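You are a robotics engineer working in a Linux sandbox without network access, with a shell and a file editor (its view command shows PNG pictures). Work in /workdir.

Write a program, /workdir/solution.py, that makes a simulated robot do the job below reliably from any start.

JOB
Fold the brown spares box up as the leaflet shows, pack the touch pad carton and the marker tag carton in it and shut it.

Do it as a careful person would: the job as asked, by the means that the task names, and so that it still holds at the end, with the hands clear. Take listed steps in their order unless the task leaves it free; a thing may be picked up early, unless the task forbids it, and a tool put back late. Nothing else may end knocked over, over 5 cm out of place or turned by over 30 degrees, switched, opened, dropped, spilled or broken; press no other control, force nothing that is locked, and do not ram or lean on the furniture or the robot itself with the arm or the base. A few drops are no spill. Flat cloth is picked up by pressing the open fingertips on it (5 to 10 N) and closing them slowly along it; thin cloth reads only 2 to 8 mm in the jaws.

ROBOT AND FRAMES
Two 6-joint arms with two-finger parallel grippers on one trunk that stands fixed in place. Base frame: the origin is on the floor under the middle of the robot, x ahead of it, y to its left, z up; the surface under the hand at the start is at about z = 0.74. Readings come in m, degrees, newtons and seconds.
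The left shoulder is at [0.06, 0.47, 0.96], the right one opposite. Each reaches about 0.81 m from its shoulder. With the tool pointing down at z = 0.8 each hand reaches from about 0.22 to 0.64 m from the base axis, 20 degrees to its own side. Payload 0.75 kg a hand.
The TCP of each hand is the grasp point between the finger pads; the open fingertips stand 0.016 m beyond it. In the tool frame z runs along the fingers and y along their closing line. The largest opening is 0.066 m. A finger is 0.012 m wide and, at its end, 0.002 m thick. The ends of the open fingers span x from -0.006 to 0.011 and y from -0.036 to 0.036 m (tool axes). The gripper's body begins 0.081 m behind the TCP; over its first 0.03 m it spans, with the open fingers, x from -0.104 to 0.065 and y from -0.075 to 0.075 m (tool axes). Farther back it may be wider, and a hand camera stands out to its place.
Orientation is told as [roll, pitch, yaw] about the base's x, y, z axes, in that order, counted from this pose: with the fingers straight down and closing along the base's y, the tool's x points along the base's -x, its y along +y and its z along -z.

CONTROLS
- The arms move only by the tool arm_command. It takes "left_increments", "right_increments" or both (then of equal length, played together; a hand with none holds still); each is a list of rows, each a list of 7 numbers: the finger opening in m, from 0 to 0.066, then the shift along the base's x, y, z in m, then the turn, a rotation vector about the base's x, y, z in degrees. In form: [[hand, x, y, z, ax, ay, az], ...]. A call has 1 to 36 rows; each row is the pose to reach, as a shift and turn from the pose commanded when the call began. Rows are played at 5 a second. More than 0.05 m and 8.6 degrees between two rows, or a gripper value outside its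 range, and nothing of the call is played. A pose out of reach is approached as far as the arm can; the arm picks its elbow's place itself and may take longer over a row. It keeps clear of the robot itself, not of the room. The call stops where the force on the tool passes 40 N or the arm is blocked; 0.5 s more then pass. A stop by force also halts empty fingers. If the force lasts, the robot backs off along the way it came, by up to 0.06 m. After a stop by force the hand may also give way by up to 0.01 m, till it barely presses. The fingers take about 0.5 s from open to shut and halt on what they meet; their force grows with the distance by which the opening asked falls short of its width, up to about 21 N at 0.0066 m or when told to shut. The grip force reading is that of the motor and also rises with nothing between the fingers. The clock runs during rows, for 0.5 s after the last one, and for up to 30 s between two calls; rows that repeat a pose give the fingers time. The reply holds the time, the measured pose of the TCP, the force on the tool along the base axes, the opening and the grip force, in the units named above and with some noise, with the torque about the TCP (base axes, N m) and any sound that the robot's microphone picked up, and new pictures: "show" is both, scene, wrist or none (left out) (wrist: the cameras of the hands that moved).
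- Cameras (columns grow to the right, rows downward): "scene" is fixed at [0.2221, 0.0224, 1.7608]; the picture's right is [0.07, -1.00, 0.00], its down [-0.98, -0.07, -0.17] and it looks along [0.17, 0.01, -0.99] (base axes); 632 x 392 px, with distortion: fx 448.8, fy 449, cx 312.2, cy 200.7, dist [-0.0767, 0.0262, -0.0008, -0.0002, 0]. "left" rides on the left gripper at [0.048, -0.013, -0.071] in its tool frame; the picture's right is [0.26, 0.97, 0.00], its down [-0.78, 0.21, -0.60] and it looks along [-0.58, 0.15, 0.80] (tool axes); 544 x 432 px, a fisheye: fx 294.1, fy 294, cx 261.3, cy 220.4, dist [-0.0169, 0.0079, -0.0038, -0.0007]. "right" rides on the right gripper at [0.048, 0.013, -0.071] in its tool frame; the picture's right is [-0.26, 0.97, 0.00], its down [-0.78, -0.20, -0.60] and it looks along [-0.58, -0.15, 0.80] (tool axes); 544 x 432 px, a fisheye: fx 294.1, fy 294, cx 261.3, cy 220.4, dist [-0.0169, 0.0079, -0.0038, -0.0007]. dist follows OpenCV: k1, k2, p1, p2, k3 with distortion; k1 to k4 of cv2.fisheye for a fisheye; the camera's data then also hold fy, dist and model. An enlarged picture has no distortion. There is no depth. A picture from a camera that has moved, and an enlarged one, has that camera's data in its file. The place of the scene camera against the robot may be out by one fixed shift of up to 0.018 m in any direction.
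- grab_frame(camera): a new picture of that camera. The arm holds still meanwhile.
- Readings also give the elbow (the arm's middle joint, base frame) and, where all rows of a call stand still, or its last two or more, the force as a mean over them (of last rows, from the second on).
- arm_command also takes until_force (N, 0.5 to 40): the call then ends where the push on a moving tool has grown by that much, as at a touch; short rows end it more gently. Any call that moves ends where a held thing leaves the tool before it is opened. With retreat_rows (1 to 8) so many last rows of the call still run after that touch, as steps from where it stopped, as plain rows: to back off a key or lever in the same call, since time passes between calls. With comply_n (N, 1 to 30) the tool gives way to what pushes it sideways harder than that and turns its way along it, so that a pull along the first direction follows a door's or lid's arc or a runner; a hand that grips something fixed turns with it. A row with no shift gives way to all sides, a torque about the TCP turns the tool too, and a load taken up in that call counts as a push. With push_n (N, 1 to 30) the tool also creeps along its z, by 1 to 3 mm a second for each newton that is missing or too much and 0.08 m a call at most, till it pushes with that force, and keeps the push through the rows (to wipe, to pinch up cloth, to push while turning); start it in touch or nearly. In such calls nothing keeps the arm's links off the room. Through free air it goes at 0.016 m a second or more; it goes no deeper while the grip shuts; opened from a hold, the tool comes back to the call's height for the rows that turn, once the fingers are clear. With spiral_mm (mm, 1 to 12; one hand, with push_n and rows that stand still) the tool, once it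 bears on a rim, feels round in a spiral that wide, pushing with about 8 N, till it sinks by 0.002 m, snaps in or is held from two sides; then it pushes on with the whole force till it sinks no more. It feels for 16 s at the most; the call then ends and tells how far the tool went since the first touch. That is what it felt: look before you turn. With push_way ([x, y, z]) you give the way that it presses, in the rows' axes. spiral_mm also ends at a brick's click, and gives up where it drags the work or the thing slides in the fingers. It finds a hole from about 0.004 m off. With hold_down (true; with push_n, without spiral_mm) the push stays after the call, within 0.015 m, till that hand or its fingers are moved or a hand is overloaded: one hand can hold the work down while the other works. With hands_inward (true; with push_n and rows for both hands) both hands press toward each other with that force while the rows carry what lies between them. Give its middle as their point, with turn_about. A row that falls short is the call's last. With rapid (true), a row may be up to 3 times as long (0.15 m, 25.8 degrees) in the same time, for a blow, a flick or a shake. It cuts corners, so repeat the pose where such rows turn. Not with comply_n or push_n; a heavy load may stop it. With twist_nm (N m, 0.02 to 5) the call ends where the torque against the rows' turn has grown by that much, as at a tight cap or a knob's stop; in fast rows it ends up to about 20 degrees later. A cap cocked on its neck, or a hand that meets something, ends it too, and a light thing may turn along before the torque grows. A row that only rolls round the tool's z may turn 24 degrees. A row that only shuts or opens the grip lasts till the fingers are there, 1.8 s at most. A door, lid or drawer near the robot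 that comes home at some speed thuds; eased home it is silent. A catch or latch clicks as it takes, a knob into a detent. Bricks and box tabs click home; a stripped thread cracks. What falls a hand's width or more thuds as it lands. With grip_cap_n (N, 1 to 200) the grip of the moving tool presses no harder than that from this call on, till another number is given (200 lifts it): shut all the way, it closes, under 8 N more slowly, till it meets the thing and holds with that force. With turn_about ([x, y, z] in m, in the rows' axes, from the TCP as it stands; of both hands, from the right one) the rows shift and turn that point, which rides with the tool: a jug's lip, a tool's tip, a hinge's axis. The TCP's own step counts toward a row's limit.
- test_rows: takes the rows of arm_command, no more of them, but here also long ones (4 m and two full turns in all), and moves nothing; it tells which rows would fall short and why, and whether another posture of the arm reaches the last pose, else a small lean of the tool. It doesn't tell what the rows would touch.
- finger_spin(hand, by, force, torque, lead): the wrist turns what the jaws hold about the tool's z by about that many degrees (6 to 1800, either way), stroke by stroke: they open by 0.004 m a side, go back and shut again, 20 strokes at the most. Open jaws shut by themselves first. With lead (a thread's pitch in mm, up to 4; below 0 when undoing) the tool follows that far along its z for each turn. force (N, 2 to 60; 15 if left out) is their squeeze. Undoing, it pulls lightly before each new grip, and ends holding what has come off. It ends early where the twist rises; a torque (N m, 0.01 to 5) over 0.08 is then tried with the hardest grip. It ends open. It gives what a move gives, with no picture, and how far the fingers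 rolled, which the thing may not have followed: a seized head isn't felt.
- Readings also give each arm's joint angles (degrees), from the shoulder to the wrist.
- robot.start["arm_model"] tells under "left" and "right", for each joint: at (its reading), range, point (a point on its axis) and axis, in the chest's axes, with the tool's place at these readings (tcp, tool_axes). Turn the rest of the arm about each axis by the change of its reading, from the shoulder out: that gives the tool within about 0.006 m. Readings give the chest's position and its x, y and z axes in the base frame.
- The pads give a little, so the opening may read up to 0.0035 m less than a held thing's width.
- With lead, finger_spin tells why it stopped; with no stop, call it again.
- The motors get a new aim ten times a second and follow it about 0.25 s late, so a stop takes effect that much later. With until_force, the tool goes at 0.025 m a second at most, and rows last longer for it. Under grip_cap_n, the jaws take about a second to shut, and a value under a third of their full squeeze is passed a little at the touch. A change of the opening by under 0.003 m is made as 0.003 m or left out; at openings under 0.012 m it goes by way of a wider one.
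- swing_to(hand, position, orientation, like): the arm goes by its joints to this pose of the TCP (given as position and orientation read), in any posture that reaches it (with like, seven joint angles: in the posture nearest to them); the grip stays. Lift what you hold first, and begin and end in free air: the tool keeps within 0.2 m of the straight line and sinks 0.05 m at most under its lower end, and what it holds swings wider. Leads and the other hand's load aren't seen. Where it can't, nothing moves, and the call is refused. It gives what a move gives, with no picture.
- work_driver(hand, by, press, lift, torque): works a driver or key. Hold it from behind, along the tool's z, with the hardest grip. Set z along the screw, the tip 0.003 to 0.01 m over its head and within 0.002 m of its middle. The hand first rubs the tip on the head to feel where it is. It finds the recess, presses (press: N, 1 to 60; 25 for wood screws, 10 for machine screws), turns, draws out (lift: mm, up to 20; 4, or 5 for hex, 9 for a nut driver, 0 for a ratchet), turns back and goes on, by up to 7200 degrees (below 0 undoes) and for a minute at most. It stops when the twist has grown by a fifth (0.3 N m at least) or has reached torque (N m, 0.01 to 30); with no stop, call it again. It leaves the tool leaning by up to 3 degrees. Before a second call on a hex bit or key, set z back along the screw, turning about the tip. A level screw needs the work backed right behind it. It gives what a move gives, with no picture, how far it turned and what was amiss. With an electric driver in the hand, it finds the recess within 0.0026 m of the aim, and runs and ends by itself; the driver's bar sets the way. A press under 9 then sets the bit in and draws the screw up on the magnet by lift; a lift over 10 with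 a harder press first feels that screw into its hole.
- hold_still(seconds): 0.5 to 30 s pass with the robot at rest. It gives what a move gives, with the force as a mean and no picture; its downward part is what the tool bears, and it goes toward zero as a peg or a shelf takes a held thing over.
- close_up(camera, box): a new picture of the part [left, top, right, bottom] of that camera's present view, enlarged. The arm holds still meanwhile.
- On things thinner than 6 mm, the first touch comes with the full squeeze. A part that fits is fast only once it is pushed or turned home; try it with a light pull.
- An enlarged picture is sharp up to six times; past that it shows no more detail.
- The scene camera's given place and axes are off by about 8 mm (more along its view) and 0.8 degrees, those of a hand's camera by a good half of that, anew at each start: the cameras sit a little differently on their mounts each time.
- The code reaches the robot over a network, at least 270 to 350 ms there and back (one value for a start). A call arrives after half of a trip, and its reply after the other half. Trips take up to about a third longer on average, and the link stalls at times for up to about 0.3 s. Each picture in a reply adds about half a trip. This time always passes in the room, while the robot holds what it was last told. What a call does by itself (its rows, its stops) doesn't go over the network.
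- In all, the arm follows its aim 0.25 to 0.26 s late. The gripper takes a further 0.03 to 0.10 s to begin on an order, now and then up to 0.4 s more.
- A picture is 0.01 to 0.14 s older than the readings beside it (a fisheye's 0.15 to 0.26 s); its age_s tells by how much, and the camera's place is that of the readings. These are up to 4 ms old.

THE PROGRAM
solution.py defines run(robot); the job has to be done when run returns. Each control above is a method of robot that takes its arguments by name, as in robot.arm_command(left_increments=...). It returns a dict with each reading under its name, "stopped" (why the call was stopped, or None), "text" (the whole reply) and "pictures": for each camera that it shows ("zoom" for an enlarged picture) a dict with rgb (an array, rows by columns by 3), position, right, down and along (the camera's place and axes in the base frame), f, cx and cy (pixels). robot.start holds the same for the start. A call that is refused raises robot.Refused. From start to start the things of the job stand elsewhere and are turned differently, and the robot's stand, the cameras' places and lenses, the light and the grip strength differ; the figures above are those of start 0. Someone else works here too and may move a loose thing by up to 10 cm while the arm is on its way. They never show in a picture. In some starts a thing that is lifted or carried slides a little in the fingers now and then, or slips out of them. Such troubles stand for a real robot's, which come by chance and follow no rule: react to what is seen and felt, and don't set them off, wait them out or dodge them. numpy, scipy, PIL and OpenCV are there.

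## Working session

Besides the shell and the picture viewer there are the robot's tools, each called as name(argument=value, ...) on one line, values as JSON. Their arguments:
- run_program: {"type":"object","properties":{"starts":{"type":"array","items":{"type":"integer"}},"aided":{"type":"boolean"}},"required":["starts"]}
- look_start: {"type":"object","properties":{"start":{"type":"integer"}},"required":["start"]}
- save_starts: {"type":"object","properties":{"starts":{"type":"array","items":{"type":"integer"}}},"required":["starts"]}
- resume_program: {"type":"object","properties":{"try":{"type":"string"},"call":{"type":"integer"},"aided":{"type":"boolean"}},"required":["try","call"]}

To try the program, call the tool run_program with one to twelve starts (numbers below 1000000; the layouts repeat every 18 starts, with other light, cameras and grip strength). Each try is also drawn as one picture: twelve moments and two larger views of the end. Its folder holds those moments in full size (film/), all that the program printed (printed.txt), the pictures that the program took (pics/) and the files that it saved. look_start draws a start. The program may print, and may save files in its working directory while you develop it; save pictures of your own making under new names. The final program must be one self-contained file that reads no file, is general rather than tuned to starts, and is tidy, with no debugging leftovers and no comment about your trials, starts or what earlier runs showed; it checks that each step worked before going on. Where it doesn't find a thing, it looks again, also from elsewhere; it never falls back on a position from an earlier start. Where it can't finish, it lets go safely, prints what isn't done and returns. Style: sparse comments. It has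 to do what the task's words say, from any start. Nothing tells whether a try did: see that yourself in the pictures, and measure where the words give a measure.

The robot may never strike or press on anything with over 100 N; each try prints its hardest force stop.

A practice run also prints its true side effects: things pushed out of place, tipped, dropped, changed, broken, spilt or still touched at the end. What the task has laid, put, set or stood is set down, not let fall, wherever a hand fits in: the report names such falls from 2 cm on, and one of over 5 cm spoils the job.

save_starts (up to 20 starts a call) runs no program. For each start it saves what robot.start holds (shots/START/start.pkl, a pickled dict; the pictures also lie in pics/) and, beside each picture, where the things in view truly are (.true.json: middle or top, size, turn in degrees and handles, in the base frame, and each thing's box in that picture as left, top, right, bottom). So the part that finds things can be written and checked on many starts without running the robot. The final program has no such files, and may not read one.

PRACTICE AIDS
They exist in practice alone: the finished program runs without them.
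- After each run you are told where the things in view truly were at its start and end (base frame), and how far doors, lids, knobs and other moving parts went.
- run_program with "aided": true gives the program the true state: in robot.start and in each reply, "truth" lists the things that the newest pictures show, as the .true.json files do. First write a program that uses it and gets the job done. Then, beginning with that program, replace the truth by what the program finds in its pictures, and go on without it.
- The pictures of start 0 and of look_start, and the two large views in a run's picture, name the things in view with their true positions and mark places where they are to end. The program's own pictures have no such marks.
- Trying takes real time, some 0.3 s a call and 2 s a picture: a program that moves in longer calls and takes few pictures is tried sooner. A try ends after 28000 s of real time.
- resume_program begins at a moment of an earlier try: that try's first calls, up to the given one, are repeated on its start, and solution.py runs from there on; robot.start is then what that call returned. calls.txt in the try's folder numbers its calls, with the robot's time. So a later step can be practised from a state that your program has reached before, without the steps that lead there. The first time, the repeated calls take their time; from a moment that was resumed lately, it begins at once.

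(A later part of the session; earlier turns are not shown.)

```bash
cd /workdir && cat src/f_job.py
```

```text
# The job

WORK_PLACE = Pose.on_table(395, 35, 0)
ACROSS = pointing((0, 0, -1), (-1, 0, 0))
BLANK_HULL = ConvexHull(mirrored([(83, -196), (135, -148), (135, 143), (122, 305), (66, 352)])).equations
SIDE_WIDTH = 48.3
NEAREST_X = 265
NEARLY_SHUT = 22
PROPPED = 0, 10, 20, 30, 40, 50  # how high a carton may lie that has fallen on the box


def toward_shoulder(hand, point):
    """Orientation for touching a point from above, leaning as its distance needs and away from the trunk."""
    away = (point - shoulder(hand))[:2]
    lean = np.interp(norm(away), (280, 400, 480, 640), (-15, 8, 8, 30))
    return rot(z=heading(away)) @ rot(y=-lean) @ DOWN if point[0] > NEAREST_X else leaning(20, 0)


def off_blank(blank, points):
    """How far each point lies outside the flat blank."""
    return (blank.local(points)[:, :2] @ BLANK_HULL[:, :2].T + BLANK_HULL[:, 2]).max(1)


def room_round(blank, things):
    return off_blank(blank, things).min(initial=99)


def distances(things, point):
    return np.linalg.norm((things - point)[:, :2], axis=1)


def work_place(things):
    places = [Pose((dx, dy, 0)) * WORK_PLACE for dx in (0, -15) for dy in range(0, 41, 10)]
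    return max(places, key=lambda place: min(room_round(place, things), 15) - norm(place.p - WORK_PLACE.p) / 10)


def drag_route(start, home, things):
    """Poses of the blank on a way home that keeps off the things, and where to press on it."""
    turn = np.clip(wrap(-heading(start.R[:, 0])), -70, 70)
    goal = Pose(home.p, start.turned(turn).R)
    axis = start.R.T @ rot(z=-turn / 2)[:, 1]
    for middle, half in ((135, 160), (100, 130), (55, 115)):
        spots = {hand: vec(0, middle, 3) + half * side * axis for hand, side in HANDS.items()}
        if abs(half * axis[0]) < 62 and start.world(spots['left'])[0] > 275:
            break
    shifts = [vec(dx, dy, 0) for dx in range(-90, 91, 30) for dy in range(-30, 91, 30)]
    routes = []
    for stops in [[start, goal]] + [[start, Pose(start.p + s, start.R), Pose(start.p + s, goal.R), goal] for s in shifts]:
        route = [between(a, b, part) for a, b in zip(stops, stops[1:]) for part in np.arange(1, 7) / 6]
        if all(pose.world(spot)[0] > 275 for pose in route for spot in spots.values()) or len(stops) == 2:
            length = sum(norm(a.p - b.p) for a, b in zip(stops, stops[1:]))
            routes.append((min(min(room_round(pose, things) for pose in route[2:]), 8) - length / 100 - len(stops), route))
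    return max(routes, key=lambda scored: scored[0])[1], spots


class Job:
    def __init__(self, robot):
        self.arms = Arms(robot)
        self.eyes = Eyes(robot, self.arms)
        self.go = self.arms.go
        self.box = self.home = self.doubted = self.things = self.off_table = None
        self.folds, self.shortfall = dict.fromkeys(CREASES, 0.0), dict.fromkeys(CREASES, 0.0)
        self.views, self.grasps, self.caught = [], Counter(), set()

    # Knowing the state

    def find_blank(self):
        self.arms.take_over()
        overview = self.eyes.overview()
        blank = search_box(overview, WORK_PLACE, {}, range(-180, 180, 3))
        self.box = blank and self.eyes.calibrate(blank)
        if self.box:
            self.note_things(self.eyes.recall(overview))
            self.home = work_place(self.things)

    def note_things(self, overview):
        things, self.off_table = clutter(overview)
        hidden = render(BOX_SLABS, panels(self.box, self.folds), overview.camera.p, things)[1] > 0
        self.things = things[(off_blank(self.box, things) > 12) & ~hidden]

    def lookout(self, hand):
        point, lean = ((-72, 330, 310), 30) if hand == 'left' else ((-72, -245, 248), -30)
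        return [Pose(self.box.p).way(point, leaning(0, lean), 66, free=True)]

    def survey(self, worked):
        """Measures the box from three sides; where it does not show as expected, seeks it and looks again."""
        for needed in (0.85, 0.8, 0.6):
            self.views = self.eyes.from_hands({hand: self.lookout(hand) for hand in HANDS}, cap=200)
            if self.arms.unsure:
                self.arms.take_over()
            self.views.append(self.eyes.close_up(self.box.world(list(product((-140, 140), (-200, 355), (0, 120))))))
            box, folds, fit = measure_box(self.views, self.box, self.folds, worked)
            if fit > needed:
                self.box, self.folds = box, folds
                return
            self.box = search_box(self.eyes.overview(), self.box, self.folds, range(-45, 46, 3)) or self.box
        raise Trouble('the box does not look as it should')

    def approach(self, ways):
        """Brings the hands near the box and makes sure that it still lies where it was seen."""
        seen, _, fit = fit_box(self.eyes.from_hands(ways, cap=200), self.box, self.folds, (24, 10, 5))
        confirmed = self.doubted and norm(self.doubted.p - self.box.p) < 4
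        self.doubted = None
        if not confirmed and (fit < 0.5 or norm(seen.p - self.box.p) > 6):
            self.doubted = self.box
            raise Trouble('the box seems to have moved')

    def astray(self):
        off = self.home.inverse() * self.box
        return max(abs(off.p).max(), 3.6 * abs(heading(off.R[:, 0])))

    def front_lacking(self):
        return 255 - sum(self.folds[name] for name in FRONT)

    def gape(self):
        return 180 - self.folds['back wall'] - self.folds['lid']

    def further(self, crease):
        """By how many degrees a crease has sprung back too far from square in the tries so far."""
        if self.folds[crease] > 60:
            self.shortfall[crease] = min(self.shortfall[crease] + 90 - self.folds[crease], 12)
        return self.shortfall[crease]

    def let_go(self):
        """Eases and opens both hands, and draws them back clear of the work."""
        ways = {}
        for hand in HANDS:
            here = replace(self.arms.here(hand), opening=min(self.arms.gap(hand) + 25, 66))
            back = replace(here, point=here.point - 50 * here.R[:, 2], step=10)
            ways[hand] = [here.raised(2, wait=3), back, back.raised(max(TABLE + 130 - back.point[2], 0))]
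        self.go(ways, cap=200)

    # Steps

    def move_home(self):
        if self.front_lacking() > 0:
            self.drag()
        else:
            self.approach({'right': self.above_front()})
            self.pull_home()
            self.release_front()

    def drag(self):
        """Slides the blank over the table under two fingertips."""
        route, spots = drag_route(self.box, self.home, self.things)

        def press(hand, point, height=0, **how):
            return Pose().way(point + vec(0, 0, height), toward_shoulder(hand, point), 0, **how)

        def stroke(hand):
            points = [pose.world(spots[hand]) for pose in [self.box] + route]
            travel = points[-1] - points[-7]
            points.append(points[-1] + unit(travel) * min(9 + 0.2 * norm(travel), 0.8 * norm(travel)))
            ways = [press(hand, points[0], 15, wait=1), press(hand, points[0], force=(0, 0, -8), step=5)]
            ways += [press(hand, end, force=5 * unit(end - start) + vec(0, 0, -8), step=8)
                     for start, end in zip(points, points[1:])]
            return ways + [press(hand, points[-1], height) for height in (0, 30, 90)]

        self.approach({hand: [press(hand, self.box.world(spots[hand]), 85, free=True)] for hand in HANDS})
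        self.go({hand: stroke(hand) for hand in HANDS})
        self.box = route[-1]

    def fold_side(self, sx):
        if self.folds[f'{FLANK[sx]} side'] < 12:
            self.prise_side(sx)
        else:
            self.raise_side(sx)

    def prise_side(self, sx):
        """Gets a side off the table: one hand pinches its edge up a little, then the other rolls it higher."""
        lifter, roller = ('left', 'right')[::sx]
        press, lean_in, level, start = (0, 0, -21), (-3.5, 0, -21), -3.2, -1.5

        def lift(tilt, opening, z=2, **how):
            return self.box.turned(90 - 90 * sx).way((72.5, 68, z), rot(y=-tilt) @ ACROSS, opening, 1, **how)

        def roll(tilt, opening, z=2, x=81, **how):
            R = rot(y=-tilt) @ rot(x=np.interp(tilt, (3, 22), (25, 8))) @ ACROSS
            return self.box.turned(90 - 90 * sx).way((x, -68, z), R, opening, 1, across=8.5, **how)

        def edge(angle, tilt):
            """The side's edge as seen from the finger on the floor: along the jaws and across them."""
            return vec(5.5 + SIDE_WIDTH * cos(angle), SIDE_WIDTH * sin(angle) - 3) @ rot(z=tilt)[:2, :2]

        def span(tilt):
            return edge(brentq(lambda angle: edge(angle, tilt)[1] - edge(8, start)[1], -12, tilt + 46), tilt)[0]

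        self.approach({lifter: [lift(level, 66, 120, free=True), lift(level, 66, 60)],
                       roller: [roll(start, 58, 120, free=True), roll(start, 58, 60)]})
        self.go({lifter: [lift(level, 66, 15, wait=2), lift(level, 66, 3, step=4), lift(level, 66, force=press)],
                 roller: [roll(start, 58, 15), roll(start, 58, 3, step=4), roll(start, 58, force=press)]})
        self.go({lifter: [lift(level, 0, gap=62, wait=5, force=lean_in)]}, cap=8)
        self.go({lifter: [lift(tilt, 0, gap=self.arms.gap(lifter), force=lean_in, wait=tilt < 0)
                          for tilt in (-2.8, -2.4, -2, -1.6, -1.2, -0.8, -0.4, 0, 1, 2, 3.5)]})
        if sx * self.box.local(self.arms.tip(lifter, -1))[0] < 129:
            raise Trouble('the edge slipped off the finger')
        self.go({roller: [roll(start, 0, gap=53, wait=5, force=lean_in)]}, cap=10)
        self.go({lifter: [lift(3.5, 0, gap=self.arms.gap(lifter), force=(0, 0, -11), wait=1), lift(3, 66, 3, wait=1),
                          lift(3, 66, 30), self.box.turned(90 - 90 * sx).way((71, 170, 120), ACROSS, 66)]})
        slack = self.arms.gap(roller) - span(start)
        for tilts in np.split(np.linspace(start, 50, 24)[1:], [7]):
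            if self.arms.gap(roller) < 30:
                raise Trouble('the edge slipped off the finger')
            self.go({roller: [roll(tilt, 0, gap=span(tilt) + slack, force=lean_in) for tilt in tilts]})
        x = sx * self.box.local(self.arms.tip(roller, 1, 8.5))[0]
        self.go({roller: [roll(25, 0, x=x, gap=self.arms.gap(roller) + 1, force=(0, 0, -12)),
                          roll(25, 62, 6, x, wait=2), roll(20, 62, 90, x)]})
        self.folds[f'{FLANK[sx]} side'] = 25

    def raise_side(self, sx):
        """Pushes a side well past upright, since it springs back, while the other hand holds the floor down."""
        pusher, holder = ('left', 'right')[::sx]
        R, y, aim = rot(x=-20) @ ACROSS, 22, 148 - 3 * sx + 0.5 * self.further(f'{FLANK[sx]} side')

        def frame():
            return self.box.turned(90 - 90 * sx)

        def hold(z, push=0, press=0, **how):
            return frame().way((-40, -35, z), leaning(-15, -26), 0, force=(push, 0, -press), **how)

        def outside(z, **how):
            return frame().way((142, y, z), R, 40, -1, **how)

        def under(angle):
            point = (86 + SIDE_WIDTH * cos(angle), y, np.interp(angle, (25, 45, 80), (6, 15, 30)))
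            return frame().way(point, R, 40, -1, force=(-min(angle / 8, 6), 0, 1), step=5)

        def spring(angle):
            return 0.049 * angle + 1.2 + np.interp(angle, (135, 150), (0, 7))

        def over(angle, force, **how):
            inward, radius = vec(-sin(angle), 0, cos(angle)), np.interp(angle, (90, 125), (33, 40))
            point = vec(86.5 + radius * cos(angle), y, 2.5 + radius * sin(angle)) - 1.5 * inward
            return frame().way(point, R, 40, -1, force=force * inward, **how)

        self.approach({holder: [hold(100, free=True), hold(55)], pusher: [outside(120, free=True), outside(60)]})
        self.go({holder: [hold(15), hold(4, step=5), hold(2, 0, 19)], pusher: [outside(30), outside(6, wait=1), under(25)]})
        self.go({holder: [hold(2, 3, 19), hold(2, 4, 19)],
                 pusher: [under(angle) for angle in (35, 45, 55, 65, 80)] + [over(90, spring(90), step=5)]})
        self.go({pusher: [over(angle, spring(angle), step=5) for angle in np.linspace(95, aim, 10)]})
        force = spring(aim)
        for _ in range(2):
            tip = frame().local(self.arms.tip(pusher, -1))
            short = aim - heading((tip[0] - 86.5, tip[2] - 2.5)) - 2
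            if short < 3:
                break
            force += min(0.6 * short, 3)
            self.go({pusher: [over(aim, force, wait=1)]})
        self.arms.dwell(5)
        self.go({holder: [hold(2, 2, 19), hold(2, 0, 19)],
                 pusher: [over(angle, spring(angle) / 4, step=8) for angle in (130, 110, 90, 75)]
                 + [over(75, 0).raised(70)]})
        self.go({holder: [hold(20), hold(110)]})
        self.folds[f'{FLANK[sx]} side'] = 88

    def fold_ear(self, sx, sy):
        """Sweeps an ear round with one finger and pinches it toward its side, which the other hand holds."""
        pusher, holder = ('left', 'right')[::sy]
        ear, flat = f'{FLANK[sx]} {END[sy]} ear', pointing((0, 0, -1), (sy, 0, 0))
        gap = (21 if sy > 0 else 24) - 0.7 * self.further(ear)
        held = 36 if self.folds[f'{FLANK[sx]} {END[-sy]} ear'] > 45 else 58
        R = rot(x=(-25 if (sx, sy) == (1, -1) else -15) * sy) @ flat

        def hold(z, opening, **how):
            point = ((86.5 + 0.05 * z) * sx, -held * sy, z)
            return self.box.way(point, rot(y=3 * sx) @ rot(x=22 * sy) @ flat, opening, **how)

        def sweep(angle, opening, **how):
            along, inward = vec(-sx * sin(angle), sy * cos(angle), 0), vec(-sx * cos(angle), -sy * sin(angle), 0)
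            finger = 1.5 + 11 * abs(sin(angle)) + 9 * max(cos(angle), 0)
            point = vec(88.5 * sx, 88.2 * sy, 48) + 32 * along - finger * inward
            force = (angle + 30) / 120 * inward
            return self.box.way(point, R, opening, -sx * sy, depth=21, force=force, gradual=True, **how)

        def jaws(x, y, z, opening, **how):
            return self.box.way((x * sx, y * sy, z), R, opening, depth=21, gradual=True, **how)

        self.approach({holder: [hold(110, 36, free=True), hold(70, 36)],
                       pusher: [sweep(-35, 0).raised(80, free=True), sweep(-35, 0).raised(45)]})
        self.go({holder: [hold(10, 36, step=10), hold(10, 0, wait=4), hold(7, 0, force=(0, 0, -14))],
                 pusher: [sweep(-35, 0)]})
        self.go({pusher: [sweep(angle, np.interp(angle, (10, 55), (0, 66)), step=7) for angle in range(-25, 116, 10)]
                 + [jaws(67, 62, 48, 46, step=5), jaws(90 - gap / 2, 62, 48, gap, step=2, wait=3)]})
        self.arms.dwell(4)
        self.go({pusher: [jaws(69, 62, 48, 48, step=4), *(sweep(angle, 66, step=7) for angle in (115, 100, 85, 70)),
                          sweep(70, 66).raised(70)]})
        self.go({holder: [hold(9, 0), hold(9, 30, wait=2), hold(90, 30)]})
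        self.folds[ear] = 89

    def fold_front(self):
        if self.front_lacking() > 0:
            self.roll_front()
< truncated lines 293-399 >
...er(200, 60), under(330, 140), under(390, 170), under(390, 270)]})
        self.release_front()
        self.folds['back wall'] = 38

    def fold_wing(self, sx):
        """Pinches a wing and rolls it far over its crease, while the other hand holds the box."""
        def grip(angle, opening, out=0, **how):
            R = rot(z=-sx * np.interp(angle, (20, 90), (0, 28))) @ pointing((0, -1, 0), (0, 0, sx))
            wing = panels(self.box, self.folds)['lid'] * Pose((81.8 * sx, 282, 1.5), rot(y=-angle * sx))
            return wing.way((32 * sx, 0, 0), R, opening, depth=-out, **how)

        name = f'{FLANK[sx]} wing'
        start, aim = self.folds[name], 162 + 0.5 * self.further(name)
        self.approach({'right': self.above_front(), 'left': [grip(start, 60, 100, free=True), grip(start, 60, 60)]})
        self.go({'right': self.clamp_front(), 'left': [grip(start, 60, step=10), grip(start, 0, wait=5)]})
        self.go({'left': [grip(angle, 0, turn=7) for angle in np.linspace(start, aim, 11)[1:]]})
        self.arms.dwell(10)
        self.go({'left': [grip(angle, 0, turn=7) for angle in (130, 110, 90)] + [grip(90, 30, wait=3), grip(90, 30, 100)]})
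        self.release_front()
        self.folds[name] = 90
        self.caught.discard(sx)

    def fold_flap(self, aim=110, rest=56):
        """Bends the flap past square; it springs half way back, which later holds the lid shut."""
        def grip(angle, y, opening, give=0, **how):
            folds = {'back wall': self.folds['back wall'] - give / 2, 'lid': self.folds['lid'] - give / 2, 'flap': angle}
            return panels(self.box, folds)['flap'].way((0, y, 1.5), pointing((0, -1, 0), (0, 0, -1)), opening, **how)

        start = self.folds['flap']
        give = max(self.folds['back wall'] + self.folds['lid'] - 36, 0)
        self.approach({'right': self.above_front(), 'left': [grip(start, 410, 60, free=True), grip(start, 385, 60)]})
        self.go({'right': self.clamp_front(), 'left': [grip(start, 322, 60, step=10), grip(start, 322, 0, wait=5)]})
        self.go({'left': [grip(start + (aim - start) * part, 322, 0, give * part) for part in np.arange(1, 8) / 7]})
        self.go({'left': [grip(rest + (aim - rest) * part, 322, 0, give * part) for part in (0.67, 0.33, 0)]
                 + [grip(rest, 322, 30, wait=3), grip(rest, 395, 30)]})
        self.release_front()
        self.folds['flap'] = rest

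    def find_carton(self, carton):
        """Seeks a carton in the pictures at hand, then from further places."""
        self.note_things(self.eyes.overview())
        views = self.views + [self.eyes.close_up(BASE.world(list(product((180, 720), (-450, 140), [0]))))]
        middle = BASE.world((460, -180, 0))
        pose = search_carton(views, carton, middle, 310)
        for x, y, lean in ((300, -300, 0), (460, -300, 0), (520, -200, -25), (400, -80, 0)):
            if not pose:
                views = self.eyes.from_hands({'right': [BASE.way((x, y, 250), leaning(lean, -10), 66, free=True)]})
                pose = search_carton(views, carton, middle, 310)
        if not pose:
            raise Trouble(f'the {carton.name} was not found')
        return self.at_box(pose) and search_carton(views[-1:], carton, pose.p, 90, (20,), 0.32) or pose

    def at_box(self, carton_pose):
        return abs(self.box.local(carton_pose.p)).max() < 140

    def unpacked(self):
        """The cartons that are not seen lying in their places in the box, with these places; the most urgent first."""
        left, floor = [], self.box.world((0, 0, 3))
        for carton, x in zip(CARTONS, (35, -35)):
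            slot = self.box * Pose((x, 0, 0))
            poses = list(filter(None, (search_carton([view], carton, floor, 90) for view in self.views)))
            corners = [(carton.width / 2 * sx, carton.length / 2 * sy, 0) for sx, sy in product((1, -1), repeat=2)]
            if not poses or any((abs(slot.local(pose.world(corners)))[:, :2] > (42, 78)).any() for pose in poses):
                left.append((not poses, self.grasps[carton.name] // 3, carton, slot))
        return [entry[2:] for entry in sorted(left, key=lambda entry: entry[:2])]

    def carry_plan(self, pose, slot):
        """The best way to take a carton to its slot: its ease, the carton's frame and the tool's pose in that."""
        others, plans = self.things[distances(self.things, pose.p) > 80], []
        for turn, flip, pitch, shift in product((0, 180), (1, -1), (20, 26), (0, -20)):
            source, grip = pose.turned(turn), Pose((0, shift, 0), rot(x=pitch) @ pointing((0, 0, -1), (flip, 0, 0)))
            stops = [(between(source, slot, part), 80) for part in np.linspace(0, 1, 9)] + [(source, 5), (slot, 8)]
            ease = min(margin('right', frame.way(grip.p + (0, 0, z), grip.R, 0)) for frame, z in stops)
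            ease = min(ease, ((source * grip).world((0, 0, -100))[0] - NEAREST_X) / 2)
            room = distances(others, source.world((0, shift - 110 - 20 * flip, 0))).min(initial=99)
            plans.append((min(ease, 8) + min(room, 40) / 10 - pitch / 10 + shift / 3, ease, source, grip))
        return max(plans, key=lambda plan: plan[0])[1:]

    def fetch(self, carton, pose, slot):
        """Slides a carton, with a fingertip on its top, to where it is easier to take."""
        others = np.vstack([self.things[distances(self.things, pose.p) > 80], self.off_table,
                            self.box.world([(x, -93, 0) for x in range(-90, 91, 30)])])

        def worth(goal):
            room = [distances(others, pose.p + (goal - pose.p) * part).min() for part in (0.25, 0.5, 0.75, 1)]
            ease = self.carry_plan(Pose(goal, pose.R), slot)[0]
            return min(*room, 60) + min(room[-1], 70) + 6 * min(ease, 6) - norm(goal - pose.p) / 10

        def press(point, z, **how):
            return Pose().way(point + vec(0, 0, carton.height + z), toward_shoulder('right', point), 0, **how)

        goal = max((vec(x, y, TABLE) for x in range(360, 541, 30) for y in range(-330, -179, 30)), key=worth)
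        push = 2 * unit(goal - pose.p) + vec(0, 0, -5)
        self.go({'right': [press(pose.p, 70, free=True), press(pose.p, 12), press(pose.p, -1, force=(0, 0, -5), step=4),
                           press(goal, -1, force=push, step=8), press(goal, 90)]}, cap=200)

    def pack(self):
        """Takes the next carton by its width and sets it down in the box."""
        def at(frame, z, opening, **how):
            return frame.way(grip.p + (0, 0, z), grip.R, opening, **how)

        def slip(views, frame, z):
            """By how much the carton lies along its length from where the fingers are meant to have it."""
            held = search_carton(views[:1], carton, frame.world((0, 0, z)), 64, (0, -6, -12), 0.25)
            return frame.local(held.p)[1] if held else 0

        def set_down(frame, z):
            lower, loose = [at(frame, 82, 0), at(frame, 30, 0, step=10), at(frame, z, 0, step=4, wait=1)], width + 6
            self.go({'right': lower}, carrying=True)
            self.go({'right': [at(frame, z, loose, wait=3), at(frame, 40, loose, step=8), at(frame, 100, loose)]})

        carton, slot = self.unpacked()[0]
        self.grasps[carton.name] += 1
        pose = self.find_carton(carton)
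        ease, source, grip = self.carry_plan(pose, slot)
        if ease < 0 and not self.at_box(pose):
            self.fetch(carton, pose, slot)
            return
        views = self.eyes.from_hands({'right': [at(source, 130, 66, free=True), at(source, 80, 66)]}, cap=200)
        seen = search_carton(views, carton, vec(*source.p[:2], TABLE), 40, PROPPED if self.at_box(pose) else (0,), 0.25)
        turn = seen and wrap(heading(source.R.T @ seen.R[:, 0]), 180)
        if not seen or norm((seen.p - source.p)[:2]) > 25 or abs(turn) > 15:
            raise Trouble(f'the {carton.name} has moved')
        source = Pose(seen.p, source.turned(turn).R)
        take = [at(source, 40, 66), at(source, 5, 66, step=8), at(source, 5, 0, wait=3), at(source, 5, 0)]
        views = self.eyes.from_hands({'right': take}, cap=14)
        width = self.arms.gap('right')
        if abs(width + 1 - carton.width) > 6 or abs(slip(views, source, 0)) > 14:
            raise Trouble(f'the {carton.name} is not squarely in the fingers')
        try:
            carry = [at(source, 82, 0, step=12), at(slot, 82, 0)]
            views = self.eyes.from_hands({'right': carry, 'left': self.lookout('left')}, carrying=True)
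            box, _, fit = fit_box(views, self.box, self.folds, (40, 24, 10, 5))
            offset = slip(views, slot, 77)
            if abs(offset) > 25 or self.arms.gap('right') < width - 6:
                raise Trouble(f'the {carton.name} has slipped')
            if fit < 0.5:
                raise Trouble('the box seems to have moved')
        except Trouble:
            if self.arms.gap('right') > width - 6:
                set_down(source, 5)
            raise
        set_down(box * self.box.inverse() * slot * Pose((0, -offset, 0)), 7.5)

    def close_lid(self):
        """The next move toward a shut lid, whose wings and flap have to be bent far enough to go inside."""
        slack_wings = [sx for sx in FLANK if self.folds[f'{FLANK[sx]} wing'] < 74 or sx in self.caught]
        if self.gape() < NEARLY_SHUT:
            self.press_lid()
        elif not slack_wings and self.folds['flap'] > 45:
            self.shut()
        elif self.gape() < 105:
            self.reopen()
        elif not slack_wings:
            self.fold_flap()
        elif self.folds['flap'] > 20:
            self.fold_flap(-25, 0)
        else:
            self.fold_wing(slack_wings[0])

    def behind_lid(self, back, lid, reach, lean, **how):
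        """The left hand's upper finger on the outside of the lid, so far from its crease."""
        point = panels(Pose(), {'back wall': back, 'lid': lid})['lid'].world((0, 139.7 + reach, -0.5))
        return self.box.way(point - (np.interp(reach, (120, 250), (0, 30)), 0, 0), rot(x=-lean) @ DOWN, 56, -1, **how)

    def on_lid(self, z, press=0, lean=0, **how):
        """One finger on the lid and the other over the front wall."""
        return self.box.way((0, -52, z), rot(x=lean) @ DOWN, 36, 1, force=(0, 0, -press), **how)

    def shut(self):
        """Swings the lid over with one hand, bends its flap in with the other and presses it down."""
        R, lid = rot(x=45) @ DOWN, self.behind_lid

        def hook(y, z, **how):
            return self.box.way((0, -86.5 + y, 52 + z), rot(x=55) @ DOWN, 12, 1, **how)

        def upright(back):
            reach = np.interp(back + 1.3 * bend, (40, 50, 65, 80, 90), (160, 150, 120, 75, 45))
            return lid(back, bend, reach, 62, step=12)

        def swing(angle):
            force = min(2 + angle / 5, 5) * vec(0, -cos(angle), -sin(angle))
            return lid(90, angle, 46, np.interp(angle, (0, 54), (62, 45)), force=force, step=4)

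        def backstop(push=0):
            return lid(90, 54, 46, 45, force=(0, -1 - push, -3))

        def fork(gape, flap, extra=7, push=0, **how):
            """One finger behind the flap and the other on the lid, which gapes by the given angle."""
            poses = panels(Pose(), {'back wall': 90, 'lid': 90 - gape, 'flap': flap})
            point, up = poses['flap'].world((0, 336.8, 0)), -poses['lid'].R[:, 2]
            opening = (poses['lid'].world((0, 300, 0)) - point) @ up / (R[:, 1] @ up)
            return self.box.way(point, R, opening + extra, -1, force=(0, push, -1), gradual=True, **how)

        bend, flap = np.clip(self.folds['lid'], 0, 50), self.folds['flap']
        start = np.clip(self.folds['back wall'], 38 - bend, 55)
        self.approach({'right': [hook(-30, 50, free=True)],
                       'left': [lid(15, 0, 260, 62).raised(z, free=True) for z in (130, 50)]})
        self.go({'right': [hook(-12, 10), hook(0, 5, step=5), hook(0, 0, force=(0, 0, -12), step=3)],
                 'left': [lid(20, 0, 250, 62), lid(start - 8, bend, 160 - bend, 62, step=12)]})
        self.go({'left': [upright(back) for back in np.linspace(start, 90, 9)]})
        self.go({'left': [swing(angle) for angle in (10, 20, 30, 38, 46, 54) if angle > bend] + [backstop()]})
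        self.check_swing()
        self.go({'right': [hook(0, 3, step=3), hook(-45, 10, step=10), hook(-45, 100), fork(48, flap)]
                 + [fork(gape, flap, step=8) for gape in (42, 36, 30)]})
        for stage in (((28, flap + 10), (27, 80)), ((26, 92), (24, 102, 5)), ((19, 102, 1), (14, 102, 1), (10, 102, 1))):
            pushes = [min((shape[1] - flap) / 5, 8) for shape in stage]
            self.go({'right': [fork(*shape, push=push, step=4) for shape, push in zip(stage, pushes)],
                     'left': [backstop(push) for push in pushes]})
        self.go({'right': [self.on_lid(z, 4, lean, step=3) for z, lean in ((76, 33), (71, 18), (64, 0))],
                 'left': [backstop(3), backstop()]})
        self.press_home()
        self.go({'left': [lid(90, 40, 60, 45), lid(90, 0, 80, 45)]})

    def check_swing(self):
        """Makes sure that the lid has come half way over, with no wing caught on a side."""
        view = self.eyes.close_up(self.box.world(list(product((-110, 110), (-110, 110), (50, 220)))))
        folds = {**self.folds, 'back wall': 90, 'lid': 54}
        self.folds = {**folds, **likeliest([view], self.box, folds, [{'lid': angle} for angle in range(10, 75, 2)])}
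        if self.folds['lid'] < 48:
            self.caught = {sx for sx in FLANK if self.folds[f'{FLANK[sx]} wing'] < 88}
            raise Trouble('the lid has caught on a side')

    def reopen(self):
        """Draws the lid back by its flap, so that the flap can be bent anew."""
        def draw(part, height=0, **how):
            folds = {name: self.folds[name] * (1 - part) + goal * part for name, goal in (('back wall', 25), ('lid', 18))}
            edge = panels(Pose(), {**self.folds, **folds})['flap'].world((0, 352, 3))
            return self.box.way(edge + vec(0, -8, height - 20), rot(x=-15) @ DOWN, 0, **how)

        self.approach({'right': self.above_front(), 'left': [draw(-0.1, 70, free=True)]})
        self.go({'right': self.clamp_front(), 'left': [draw(-0.1)]})
        self.go({'left': [draw(part, step=12) for part in np.linspace(0, 1, 11)]})
        self.go({'left': [draw(part, step=12) for part in np.linspace(0.9, 0.4, 6)] + [draw(0.4, 70)]})
        self.release_front()
        self.folds.update({'back wall': 22, 'lid': 30})

    def press_lid(self):
        self.approach({'right': [self.on_lid(140, free=True)]})
        self.go({'right': [self.on_lid(95), self.on_lid(60, 4, step=5)]})
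        self.press_home()

    def press_home(self):
        """Presses the lid down till the other finger meets the front wall."""
        self.go({'right': [self.on_lid(52, 8, step=3), self.on_lid(52, 12, wait=3), self.on_lid(56), self.on_lid(110)]})
        self.folds.update({'back wall': 88, 'lid': 91, 'flap': 88})
```

```bash
cd /workdir && sed -n 290,402p src/f_job.py; cat src/g_run.py
```

```text
    def fold_front(self):
        if self.front_lacking() > 0:
            self.roll_front()
        else:
            self.seat_front()

    def roll_front(self):
        """Lifts the front wall, rolls the inner wall over the ears and squeezes it home."""
        def hold(z, opening, tilt=0, **how):
            tilted = self.box * Pose((0, 91.6, 0), rot(x=-tilt))
            return tilted.way((-86.5, -56.6, z), rot(x=-14) @ ACROSS, opening, **how)

        def fork(y, z, lean, opening, finger=1, **how):
            return self.box.way((0, y, z), rot(x=lean) @ DOWN, opening, finger, **how)

        def lift(angle, out=0, **how):
            """A finger behind the far end of the wall or, where that is rolled over already, behind its foot."""
            poses, lean = panels(Pose(), {**curl, 'front wall': angle}), np.interp(angle, (20, 85), (52, 45))
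            how.update(depth=-out, force=(0, 2 * sin(angle), 2 * cos(angle)), gradual=True)
            if sum(curl.values()) > 60:
                return fork(*poses['front wall'].world((0, -123, 0))[1:], lean, 66, -1, **how)
            return fork(*poses['inner wall'].world((0, -181.6, 0))[1:], lean, np.interp(angle, (45, 85), (0, 46)), **how)

        def roll(angle):
            top, lean = np.interp(angle, (0, 45, 76, 114), (0, 34, 64, 98)), np.interp(angle, (60, 90, 130), (45, 33, 13))
            onward, force = vec(cos(angle), -sin(angle)), np.interp(angle, (0, 45, 110), (1.5, 3, 5))
            y, z = vec(-91.6, 49.6) + 6.9 * vec(sin(top), cos(top)) + 39 * vec(sin(angle), cos(angle)) - 1.5 * onward
            opening = np.clip((y + 93) / cos(lean), 46 * (angle < 80), 64)
            return fork(y, z, lean, opening, force=(0, max(force * onward[0], 1), force * onward[1]), step=6, gradual=True)

        def astride(y, z, opening, press=0, lean=0, **how):
            return self.box.way((0, y, z), rot(x=lean) @ DOWN, opening, force=(0, 0, -press), **how)

        start, curl = self.folds['front wall'], {name: self.folds[name] for name in FRONT[1:]}
        self.arms.heard = ''
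        if start < 25:
            curl = {}
            self.approach({'left': [hold(110, 36, free=True), hold(70, 36)], 'right': [fork(-222, 110, 52, 0, free=True)]})
            self.go({'left': [hold(10, 36, step=10), hold(10, 0, wait=4)] + [hold(10, 0, tilt) for tilt in (4, 8, 12, 16)]})
            self.go({'right': [fork(-222, 58, 52, 0), fork(-177, 27, 52, 0, step=10)]})
            self.go({'left': [hold(10, 0, tilt) for tilt in (12, 8, 4, 0)] + [hold(7, 0, force=(0, 0, -16))]})
        else:
            self.approach({'left': [hold(110, 36, free=True), hold(70, 36)],
                           'right': [lift(start - 8, 70).raised(20, free=True)]})
            self.go({'left': [hold(10, 36, step=10), hold(10, 0, wait=4), hold(7, 0, force=(0, 0, -16))]})
            self.go({'right': [lift(start - 8, 50), lift(start - 8, 20, step=8)]})
        self.go({'right': [lift(angle, step=8) for angle in np.linspace(max(start, 20), 84, 9)]})
        rolled = min(sum(curl.values()), 100)
        self.go({'right': [roll(angle) for angle in (15, 30, 45, 60, 75, 90, 105, 120, 130) if angle > rolled]})
        self.go({'right': [astride(-75, 16, 34, 6, step=3, gradual=True),
                           astride(-77.5, 11, 29, 6, step=3, gradual=True, wait=1)]})
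        for _ in range(6):
            # Rocking the hand lifts the inner wall, whose tabs drag on the floor.
            self.go({'right': [astride(-87, 11, 0, 2, -6, step=3, turn=2, wait=3),
                               astride(-88, 11, 0, 0, 1, turn=1.2, wait=2)]})
            if self.arms.gap('right') < 12:
                break
        for squeeze, press in ((13, 24), (10, 26)):
            if self.arms.heard.count('click') < 2:
                push = [astride(-88, 9, 0, 12), astride(-88, 4, 0, press, step=2, wait=3), astride(-88, 7, 0)]
                self.go({'right': push}, cap=squeeze)
        self.go({'right': [astride(-88, 7, 40, wait=3), astride(-88, 100, 40)]})
        self.go({'left': [hold(9, 0), hold(9, 30, wait=2), hold(90, 30)]})
        self.folds.update(zip(FRONT, (90, 83, 96)))

    def seat_front(self):
        """Presses the rolled wall down, so that its tabs click into the floor."""
        def top(z, press=0, **how):
            return self.box.way((0, -81, z), rot(x=12) @ pointing((0, 0, -1), (1, 0, 0)), 50, force=(0, 0, -press), **how)

        self.approach({'right': [top(110, free=True)]})
        self.go({'right': [top(62, wait=1), top(52, 8, step=4, wait=2), top(52, 16, wait=2), top(56), top(110)]})

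    def hold_front(self, z, opening, tilt=0, **how):
        return (self.box * Pose((0, -93, 0), rot(x=tilt))).way((0, 4.8, z), DOWN, opening, **how)

    def above_front(self):
        return [self.hold_front(110, 44, free=True), self.hold_front(75, 44)]

    def clamp_front(self):
        return [self.hold_front(12, 44, step=10), self.hold_front(12, 0, wait=4), self.hold_front(9, 0, force=(0, 0, -14))]

    def pull_home(self):
        self.go({'right': self.clamp_front()[:2]})
        self.box = self.home
        self.go({'right': [self.hold_front(12, 0, step=6)]})

    def release_front(self):
        self.go({'right': [self.hold_front(11, 0), self.hold_front(11, 40, wait=2), self.hold_front(100, 40)]})

    def raise_back(self):
        """Tips the box so that a finger gets under the lid, and swings lid and back wall upright."""
        def under(y, z, push=0, **how):
            x = np.interp(y, (200, 330), (0, -25))
            return self.box.way((x, y, z), rot(x=-58) @ DOWN, 0, force=(0, -push, 0), **how)

        def arc(angle, **how):
            radius = np.interp(angle, (13, 35, 50, 70, 86), (232, 222, 200, 170, 140))
            return under(91.6 + radius * cos(angle), 1.5 + radius * sin(angle), **how)

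        hold = self.hold_front
        self.approach({'right': self.above_front(), 'left': [under(400, 120, free=True)]})
        self.pull_home()
        self.go({'right': [hold(12, 0, tilt) for tilt in (5, 10, 15, 20, 24)]})
        self.go({'left': [under(385, 85), arc(13, step=10)]})
        self.go({'right': [hold(12, 0, tilt) for tilt in (18, 12, 6, 0)] + [hold(9, 0, force=(0, 0, -14))]})
        self.go({'left': [arc(angle, step=12) for angle in range(20, 87, 6)]
                 + [under(103, 70, 2, step=10), under(102, 50, 3, step=5), under(94, 42, 5, step=4, wait=2)]})
        self.arms.dwell(5)
        self.go({'left': [under(125, 35, step=8), under(200, 60), under(330, 140), under(390, 170), under(390, 270)]})
        self.release_front()
        self.folds['back wall'] = 38

# The order of work

@dataclass
class Step:
    """An action that is repeated till nothing is lacking; after its last try, the slack may be."""
    name: str
    act: Callable
    lacking: Callable
    worked: tuple = ()
    slack: float = 0
    tries: int = 6


def plan(job):
    def bend(name, act, angle, slack, *others, **how):
        return Step(f'folding the {name}', act, lambda: angle - job.folds[name], (name, *others), slack, **how)

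    def ear(sx, sy):
        return bend(f'{FLANK[sx]} {END[sy]} ear', partial(job.fold_ear, sx, sy), 83 + 5 * sy, 8, tries=5)

    return [
        Step('sliding the blank within reach', job.move_home, lambda: job.astray() - 9, slack=12, tries=8),
        *(bend(f'{flank} side', partial(job.fold_side, sx), 82, 8, f'{flank} front ear', f'{flank} back ear', tries=10)
          for sx, flank in FLANK.items()),
        *(ear(sx, sy) for sx in FLANK for sy in END),
        Step('locking the front wall', job.fold_front, lambda: max(job.front_lacking(), 2 - job.arms.heard.count('click')),
             ('front wall', 'far back ear', 'near back ear'), slack=2, tries=8),
        # An ear that has been nudged outward would block the back wall.
        *(ear(sx, 1) for sx in FLANK),
        bend('back wall', job.raise_back, 25, 5),
        *(bend(f'{flank} wing', partial(job.fold_wing, sx), 85, 9, 'back wall', tries=4) for sx, flank in FLANK.items()),
        bend('flap', job.fold_flap, 46, 10, 'back wall'),
        Step('packing the cartons', job.pack, lambda: len(job.unpacked()), tries=12),
        Step('shutting the lid', job.close_lid, lambda: job.gape() - 3,
             ('back wall', 'flap', 'far wing', 'near wing'), slack=3, tries=20),
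    ]


def attempt(job, act):
    """Returns whether an action ran to its end; if not, the hands let go."""
    try:
        act()
        return True
    except Trouble as trouble:
        print(f'Looking again, since {trouble}.')
        job.let_go()
        return False


def carry_out(job, step):
    smooth, job.arms.hardest = True, HARDEST
    for _ in range(step.tries):
        if step.lacking() <= 0:
            return
        displaced = job.astray() > (28 if smooth else 14) and job.gape() > NEARLY_SHUT
        smooth = attempt(job, job.move_home if displaced else step.act)
        job.survey(step.worked)
    if step.lacking() > step.slack:
        raise Trouble(f'{step.name} did not succeed')


def run(robot):
    job = Job(robot)
    todo = plan(job)
    try:
        if not any(attempt(job, job.find_blank) and job.box for _ in range(4)):
            raise Trouble('the flat blank was not found')
        while todo:
            carry_out(job, todo[0])
            todo.pop(0)
        print('The box is folded, packed and shut.')
    except (Trouble, robot.Refused) as trouble:
        print(f'Stopping, since {trouble}. Not done: {", ".join(dict.fromkeys(step.name for step in todo))}.')
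        with suppress(Trouble):
            job.let_go()
```

```bash
cd /workdir && cat src/a_geom.py src/b_arms.py
```

```text
"""Fold the spares box up, pack the two cartons in it and shut it.

Lengths are in mm and angles in degrees, except in what goes to or comes from the robot.
Box frame: origin under the middle of the floor, Y toward the lid, Z up, X away from the robot.
"""
import re
from collections import Counter
from contextlib import suppress
from dataclasses import dataclass, replace
from functools import partial
from itertools import product
from typing import Callable

import cv2
import numpy as np
from scipy.ndimage import map_coordinates
from scipy.optimize import brentq, least_squares
from scipy.spatial import ConvexHull
from scipy.spatial.transform import Rotation

TABLE = 740.0
HANDS = {'left': 1, 'right': -1}
DOWN = np.diag([-1.0, 1.0, -1.0])


class Trouble(Exception):
    """A step cannot go on as planned."""


# Geometry

def vec(*values):
    return np.array(values, float)


def norm(v):
    return float(np.linalg.norm(v))


def sin(angle):
    return np.sin(np.radians(angle))


def cos(angle):
    return np.cos(np.radians(angle))


def heading(v):
    return float(np.degrees(np.arctan2(v[1], v[0])))


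def wrap(angle, period=360):
    return (angle + period / 2) % period - period / 2


def rot(x=0.0, y=0.0, z=0.0):
    return cv2.Rodrigues(np.radians(vec(x, y, z)))[0]


def rotvec(R):
    return Rotation.from_matrix(R).as_rotvec(degrees=True)


def pointing(along, closing):
    """Tool orientation with the fingers along one direction and closing along another."""
    z = vec(*along) / norm(along)
    y = vec(*closing) - z * (z @ closing)
    y /= norm(y)
    return np.column_stack([np.cross(y, z), y, z])


def leaning(to_x, to_y, yaw=0):
    """Tool orientation with the gripper's body leaning toward +x and +y."""
    slope = np.tan(np.radians(vec(-to_y, to_x, 0)))
    tilt = np.degrees(np.arctan(norm(slope))) / max(norm(slope), 1e-9)
    return rot(*slope * tilt) @ rot(z=yaw) @ DOWN


class Pose:
    def __init__(self, p=(0, 0, 0), R=np.eye(3)):
        self.p, self.R = vec(*p), R

    @staticmethod
    def on_table(x, y, yaw):
        return Pose((x, y, TABLE), rot(z=yaw))

    def __mul__(self, other):
        return Pose(self.p + self.R @ other.p, self.R @ other.R)

    def inverse(self):
        return Pose(-self.p @ self.R, self.R.T)

    def turned(self, yaw):
        return self * Pose(R=rot(z=yaw))

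    def nudged(self, change):
        return self * Pose(change[:3], rot(*change[3:]))

    def world(self, points):
        return self.p + np.asarray(points, float) @ self.R.T

    def local(self, points):
        return (points - self.p) @ self.R

    def way(self, point, R, opening, finger=0, gap=None, across=2.5, depth=0, force=(0, 0, 0), **how):
        """Waypoint in this frame for the tip of finger +1 or -1, or for the middle of both tips."""
        spot = vec(across, finger * (opening if gap is None else gap) / 2, 16 - depth)
        return Way(self.world(point), self.R @ R, opening, spot, self.R @ force, **how)


def slid(pose, change):
    return pose * Pose((change[0], change[1], 0), rot(z=change[2]))


@dataclass
class Way:
    """A spot of the tool is to reach a point, bearing on the work with the given force."""
    point: np.ndarray
    R: np.ndarray
    opening: float
    spot: np.ndarray
    force: np.ndarray
    step: float = 20
    turn: float = 5
    wait: int = 0
    gradual: bool = False
    free: bool = False

    def tool(self):
        return Pose(self.point - self.R @ self.spot, self.R)

    def raised(self, height, **how):
        return replace(Way(self.point + vec(0, 0, height), self.R, self.opening, self.spot, np.zeros(3)), **how)


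BASE = Pose.on_table(0, 0, 0)


# Arms

UPPER_ARM, FOREARM, WRIST_TO_TCP = vec(59.55, 0, 300), 300.0, 199.7
GRAVITY_SAG = vec(0, 0.15, 0.15, 0.2, 0.25, 0)
COMPLIANCE = vec(0.6, 0.22, 0.15, 0.5, 0.42, 1.5)
LOAD_FRICTION = vec(0, 0.105, 0.1, 0, 0, 0)
IDLE_FRICTION = vec(0.1, 0, 0, 0.12, 0.17, 0.12)
HARDEST = 26  # newtons with which a hand bears on the work; less after a stop by force


def shoulder(hand):
    return vec(60, 470 * HANDS[hand], 960)


def links(hand, q):
    """Pose of the link that follows each joint."""
    side = HANDS[hand]
    turns = rot(z=-side * q[0]), rot(y=q[1]), rot(y=q[2]), rot(z=-side * q[3]), rot(y=q[4]), rot(z=-side * q[5])
    shifts = shoulder(hand), (0, 0, 0), UPPER_ARM, (0, 0, FOREARM), (0, 0, 0), (0, 0, 0)
    chain = [Pose()]
    for shift, turn in zip(shifts, turns):
        chain.append(chain[-1] * Pose(shift, turn))
    return chain[1:]


def tool_pose(hand, q):
    return links(hand, q)[-1] * Pose((0, 0, WRIST_TO_TCP))


def stand(hand, error):
    return Pose(shoulder(hand)).nudged(np.r_[error[6:11], 0]) * Pose(-shoulder(hand))


def true_tool(hand, q, error):
    """An arm's error holds six joint offsets, the shift and tilt of its stand and the shift of its fingers."""
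    return stand(hand, error) * tool_pose(hand, q + error[:6]) * Pose(error[11:])


def joints(hand, tool):
    """Joint angles that give a tool pose, or None where it is out of reach."""
    side, upper = HANDS[hand], norm(UPPER_ARM)
    wrist = tool.world((0, 0, -WRIST_TO_TCP)) - shoulder(hand)
    cosine = (wrist @ wrist - upper ** 2 - FOREARM ** 2) / (2 * upper * FOREARM)
    if abs(cosine) > 1.002:
        return None
    bend, crank, yaw = np.degrees(np.arccos(np.clip(cosine, -1, 1))), heading(UPPER_ARM[[2, 0]]), heading(wrist)
    pitch = heading((wrist[2], norm(wrist[:2]))) - heading((upper + FOREARM * cos(bend), FOREARM * sin(bend)))
    M = (rot(z=yaw) @ rot(y=pitch + bend)).T @ tool.R
    return vec(-side * yaw, pitch - crank, bend + crank, -side * heading(M[:2, 2]),
               heading((M[2, 2], norm(M[:2, 2]))), -side * heading((-M[2, 0], M[2, 1])))


def margin(hand, way):
    """How many degrees a waypoint keeps from the joints' limits and from a straight wrist."""
    q = joints(hand, way.tool())
    if q is None:
        return -99
    return min(64 - q[1], 150 - q[2], (165 - abs(q[3])) / 2, q[4] - 18, 118 - q[4], (165 - abs(q[5])) / 2)


def lag(hand, q, moving, spot=np.zeros(3), force=np.zeros(3)):
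    """By how much the soft joints miss their aim, from weight, friction and a force on the work."""
    chain = links(hand, q)
    origins = np.array([link.p for link in chain])
    axes = np.array([link.R[:, 1] if j in (1, 2, 4) else -HANDS[hand] * link.R[:, 2] for j, link in enumerate(chain)])

    def torque(point, load, count=6):
        return (np.cross(point - origins, load) * axes).sum(1) * (np.arange(6) < count) / 1000

    masses = ((0.8, (origins[0] + origins[2]) / 2, 2), (0.75, (origins[2] + origins[3]) / 2, 3),
              (0.85, chain[-1].world((-12, 0, 90)), 6))
    weight = sum(torque(middle, (0, 0, -9.81 * mass), count) for mass, middle, count in masses)
    work = torque(chain[-1].world(spot + vec(0, 0, WRIST_TO_TCP)), force)
    return weight * GRAVITY_SAG - work * COMPLIANCE - moving * (abs(weight - work) * LOAD_FRICTION + IDLE_FRICTION)


def between(start, end, part):
    return Pose(start.p + (end.p - start.p) * part, rot(*rotvec(end.R @ start.R.T) * part) @ start.R)


def leg_rows(hand, start, end):
    """Number of rows that a leg between two waypoints needs."""
    first, last = joints(hand, start.tool()), joints(hand, end.tool())
    if last is None:
        raise Trouble(f'a pose is out of the {hand} arm\'s reach')
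    distance = norm(end.point - start.tool().world(end.spot))
    if end.free:
        return max(abs(last - first).max() / 7, distance / 35)
    return max(distance / end.step, norm(rotvec(end.R @ start.R.T)) / end.turn)


def leg_point(hand, start, end, part):
    """The waypoint part of the way along a leg: by the joints through free air, else straight."""
    if end.free:
        q = joints(hand, start.tool()) * (1 - part) + joints(hand, end.tool()) * part
        at = tool_pose(hand, q) * Pose(end.spot)
    else:
        at = between(start.tool() * Pose(end.spot), Pose(end.point, end.R), part)
    opening = start.opening + (end.opening - start.opening) * part if end.gradual else end.opening
    return Way(at.p, at.R, opening, end.spot, start.force + (end.force - start.force) * part)


class Arms:
    """Moves the fingertips along waypoints, making up for the arms' errors, sag and friction."""

    def __init__(self, robot):
        self.robot, self.reply = robot, robot.start
        self.error = {hand: np.zeros(14) for hand in HANDS}
        self.moving = {hand: np.zeros(6) for hand in HANDS}
        self.sent = {hand: self.reading(hand) for hand in HANDS}
        self.goal = {hand: self.here(hand) for hand in HANDS}
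        self.asked = {}
        self.heard, self.unsure, self.hardest = '', True, HARDEST

    def reading(self, hand):
        turn = Rotation.from_euler('xyz', self.reply[hand + '_orientation'], degrees=True)
        return Pose(vec(*self.reply[hand + '_position']) * 1000, turn.as_matrix() @ DOWN)

    def tool(self, hand):
        return true_tool(hand, joints(hand, self.reading(hand)), self.error[hand])

    def gap(self, hand):
        return self.reply[hand + '_opening'] * 1000

    def tip(self, hand, finger=0, across=2.5):
        return self.tool(hand).world((across, finger * self.gap(hand) / 2, 16))

    def here(self, hand):
        return self.tool(hand).way((0, 0, 0), np.eye(3), self.gap(hand), across=0, depth=16)

    def take_over(self):
        """Gives each arm, in free air, a known commanded pose, since rows count from that."""
        for hand in HANDS:
            q = joints(hand, self.reading(hand)) + vec(0, -2, 1, 0, 0, 0)
            aim = tool_pose(hand, q - lag(hand, q, 0))
            angles = Rotation.from_matrix(aim.R @ DOWN).as_euler('xyz', degrees=True)
            self.reply = self.robot.swing_to(hand=hand, position=(aim.p / 1000).tolist(), orientation=angles.tolist(),
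                                             like=np.insert(q, 2, 0).tolist())
            self.sent[hand], self.asked[hand], self.goal[hand] = aim, (aim, self.gap(hand)), self.here(hand)
        self.unsure = False

    def dwell(self, seconds):
        self.reply = self.robot.hold_still(seconds=seconds)

    def path(self, ways):
        """Rows of waypoints for the hands, which pass their given waypoints together."""
        rows, starts = [], dict(self.goal)
        for i in range(max(map(len, ways.values()))):
            ends = {hand: own[min(i, len(own) - 1)] for hand, own in ways.items()}
            count = max(1, int(np.ceil(max(leg_rows(hand, starts[hand], end) for hand, end in ends.items()))))
            rows += [{hand: leg_point(hand, starts[hand], end, (k + 1) / count) for hand, end in ends.items()}
                     for k in range(count)]
            rows += rows[-1:] * max(end.wait for end in ends.values())
            starts.update(ends)
        return rows

    def aims(self, path):
        """What to command so that the tools truly follow a path."""
        rows, last = [], {hand: joints(hand, self.reading(hand)) for hand in path[0]}
        for ways in path:
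            rows.append({})
            for hand, way in ways.items():
                error = self.error[hand]
                q = joints(hand, stand(hand, error).inverse() * way.tool() * Pose(-error[11:]))
                if q is None or q[1] > 69.5:
                    raise Trouble(f'a pose is out of the {hand} arm\'s reach')
                q -= error[:6]
                moved = abs(q - last[hand]) > 0.06
                self.moving[hand] = np.where(moved, np.sign(q - last[hand]), self.moving[hand])
                last[hand] = np.where(moved, q, last[hand])
                force = way.force * self.hardest / max(norm(way.force), self.hardest)
                aim = tool_pose(hand, q - lag(hand, q, self.moving[hand], way.spot, force))
                rows[-1][hand] = aim, float(np.clip(way.opening, 0, 66))
        return rows

    def within_limits(self, rows):
        """Splits the rows that are too long for the robot."""
        short, starts = [], dict(self.sent)
        for row in rows:
            count = int(np.ceil(max(max(norm(aim.p - starts[hand].p) / 48, norm(rotvec(aim.R @ starts[hand].R.T)) / 8.4, 1)
                                    for hand, (aim, _) in row.items())))
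            short += [{hand: (between(starts[hand], aim, (k + 1) / count), opening) for hand, (aim, opening) in row.items()}
                      for k in range(count)]
            starts = {hand: aim for hand, (aim, _) in row.items()}
        return short

    def play(self, rows, **options):
        for hand in rows[0]:
            start = self.sent[hand]
            options[hand + '_increments'] = [
                [opening / 1000, *((aim.p - start.p) / 1000).tolist(), *rotvec(aim.R @ start.R.T).tolist()]
                for aim, opening in (row[hand] for row in rows)]
        try:
            self.reply = self.robot.arm_command(**options)
        except self.robot.Refused as refusal:
            raise Trouble(f'a move was refused: {refusal}') from refusal
        self.heard += ' '.join(re.findall('heard:(.*)', self.reply['text']))
        self.asked.update(rows[-1])
        self.sent.update({hand: aim for hand, (aim, _) in rows[-1].items()})
        stop = self.reply['stopped'] or 'out of reach' in self.reply['text'] and 'an arm fell short of its aim'
        if stop:
            self.unsure = True
            if 'force' in stop:
                self.hardest = np.clip(self.hardest - 2, 15, 19)
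            for hand in HANDS:
                # A stop resets the command of both arms, so that they stay where they are.
                q = joints(hand, self.reading(hand))
                self.sent[hand] = tool_pose(hand, q - lag(hand, q, 0.3))
        return stop

    def go(self, ways, cap=None, show=False, carrying=False):
        """Runs the hands through their waypoints; cap limits the squeeze, show asks for their pictures."""
        todo = self.aims(self.path(ways))
        options = {'grip_cap_n': cap} if cap else {}
        while todo:
            todo = self.within_limits(todo)
            size = int(np.ceil(len(todo) / np.ceil(len(todo) / 36)))
            rows, todo = todo[:size], todo[size:]
            stop = self.play(rows, **options, **({'show': 'wrist'} if show and not todo else {}))
            if not stop:
                continue
            row = re.search(r'row (\d+)', stop)
            if carrying or 'left the tool' not in stop or not row:
                self.goal.update({hand: self.here(hand) for hand in HANDS})
                raise Trouble(stop)
            todo = [{**self.asked, **aims} for aims in rows[max(int(row[1]) - 1, 0):] + todo]
        self.goal.update({hand: own[-1] for hand, own in ways.items()})
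        self.unsure |= show and any(norm(self.tool(hand).p - self.goal[hand].tool().p) > 12 for hand in ways)
```

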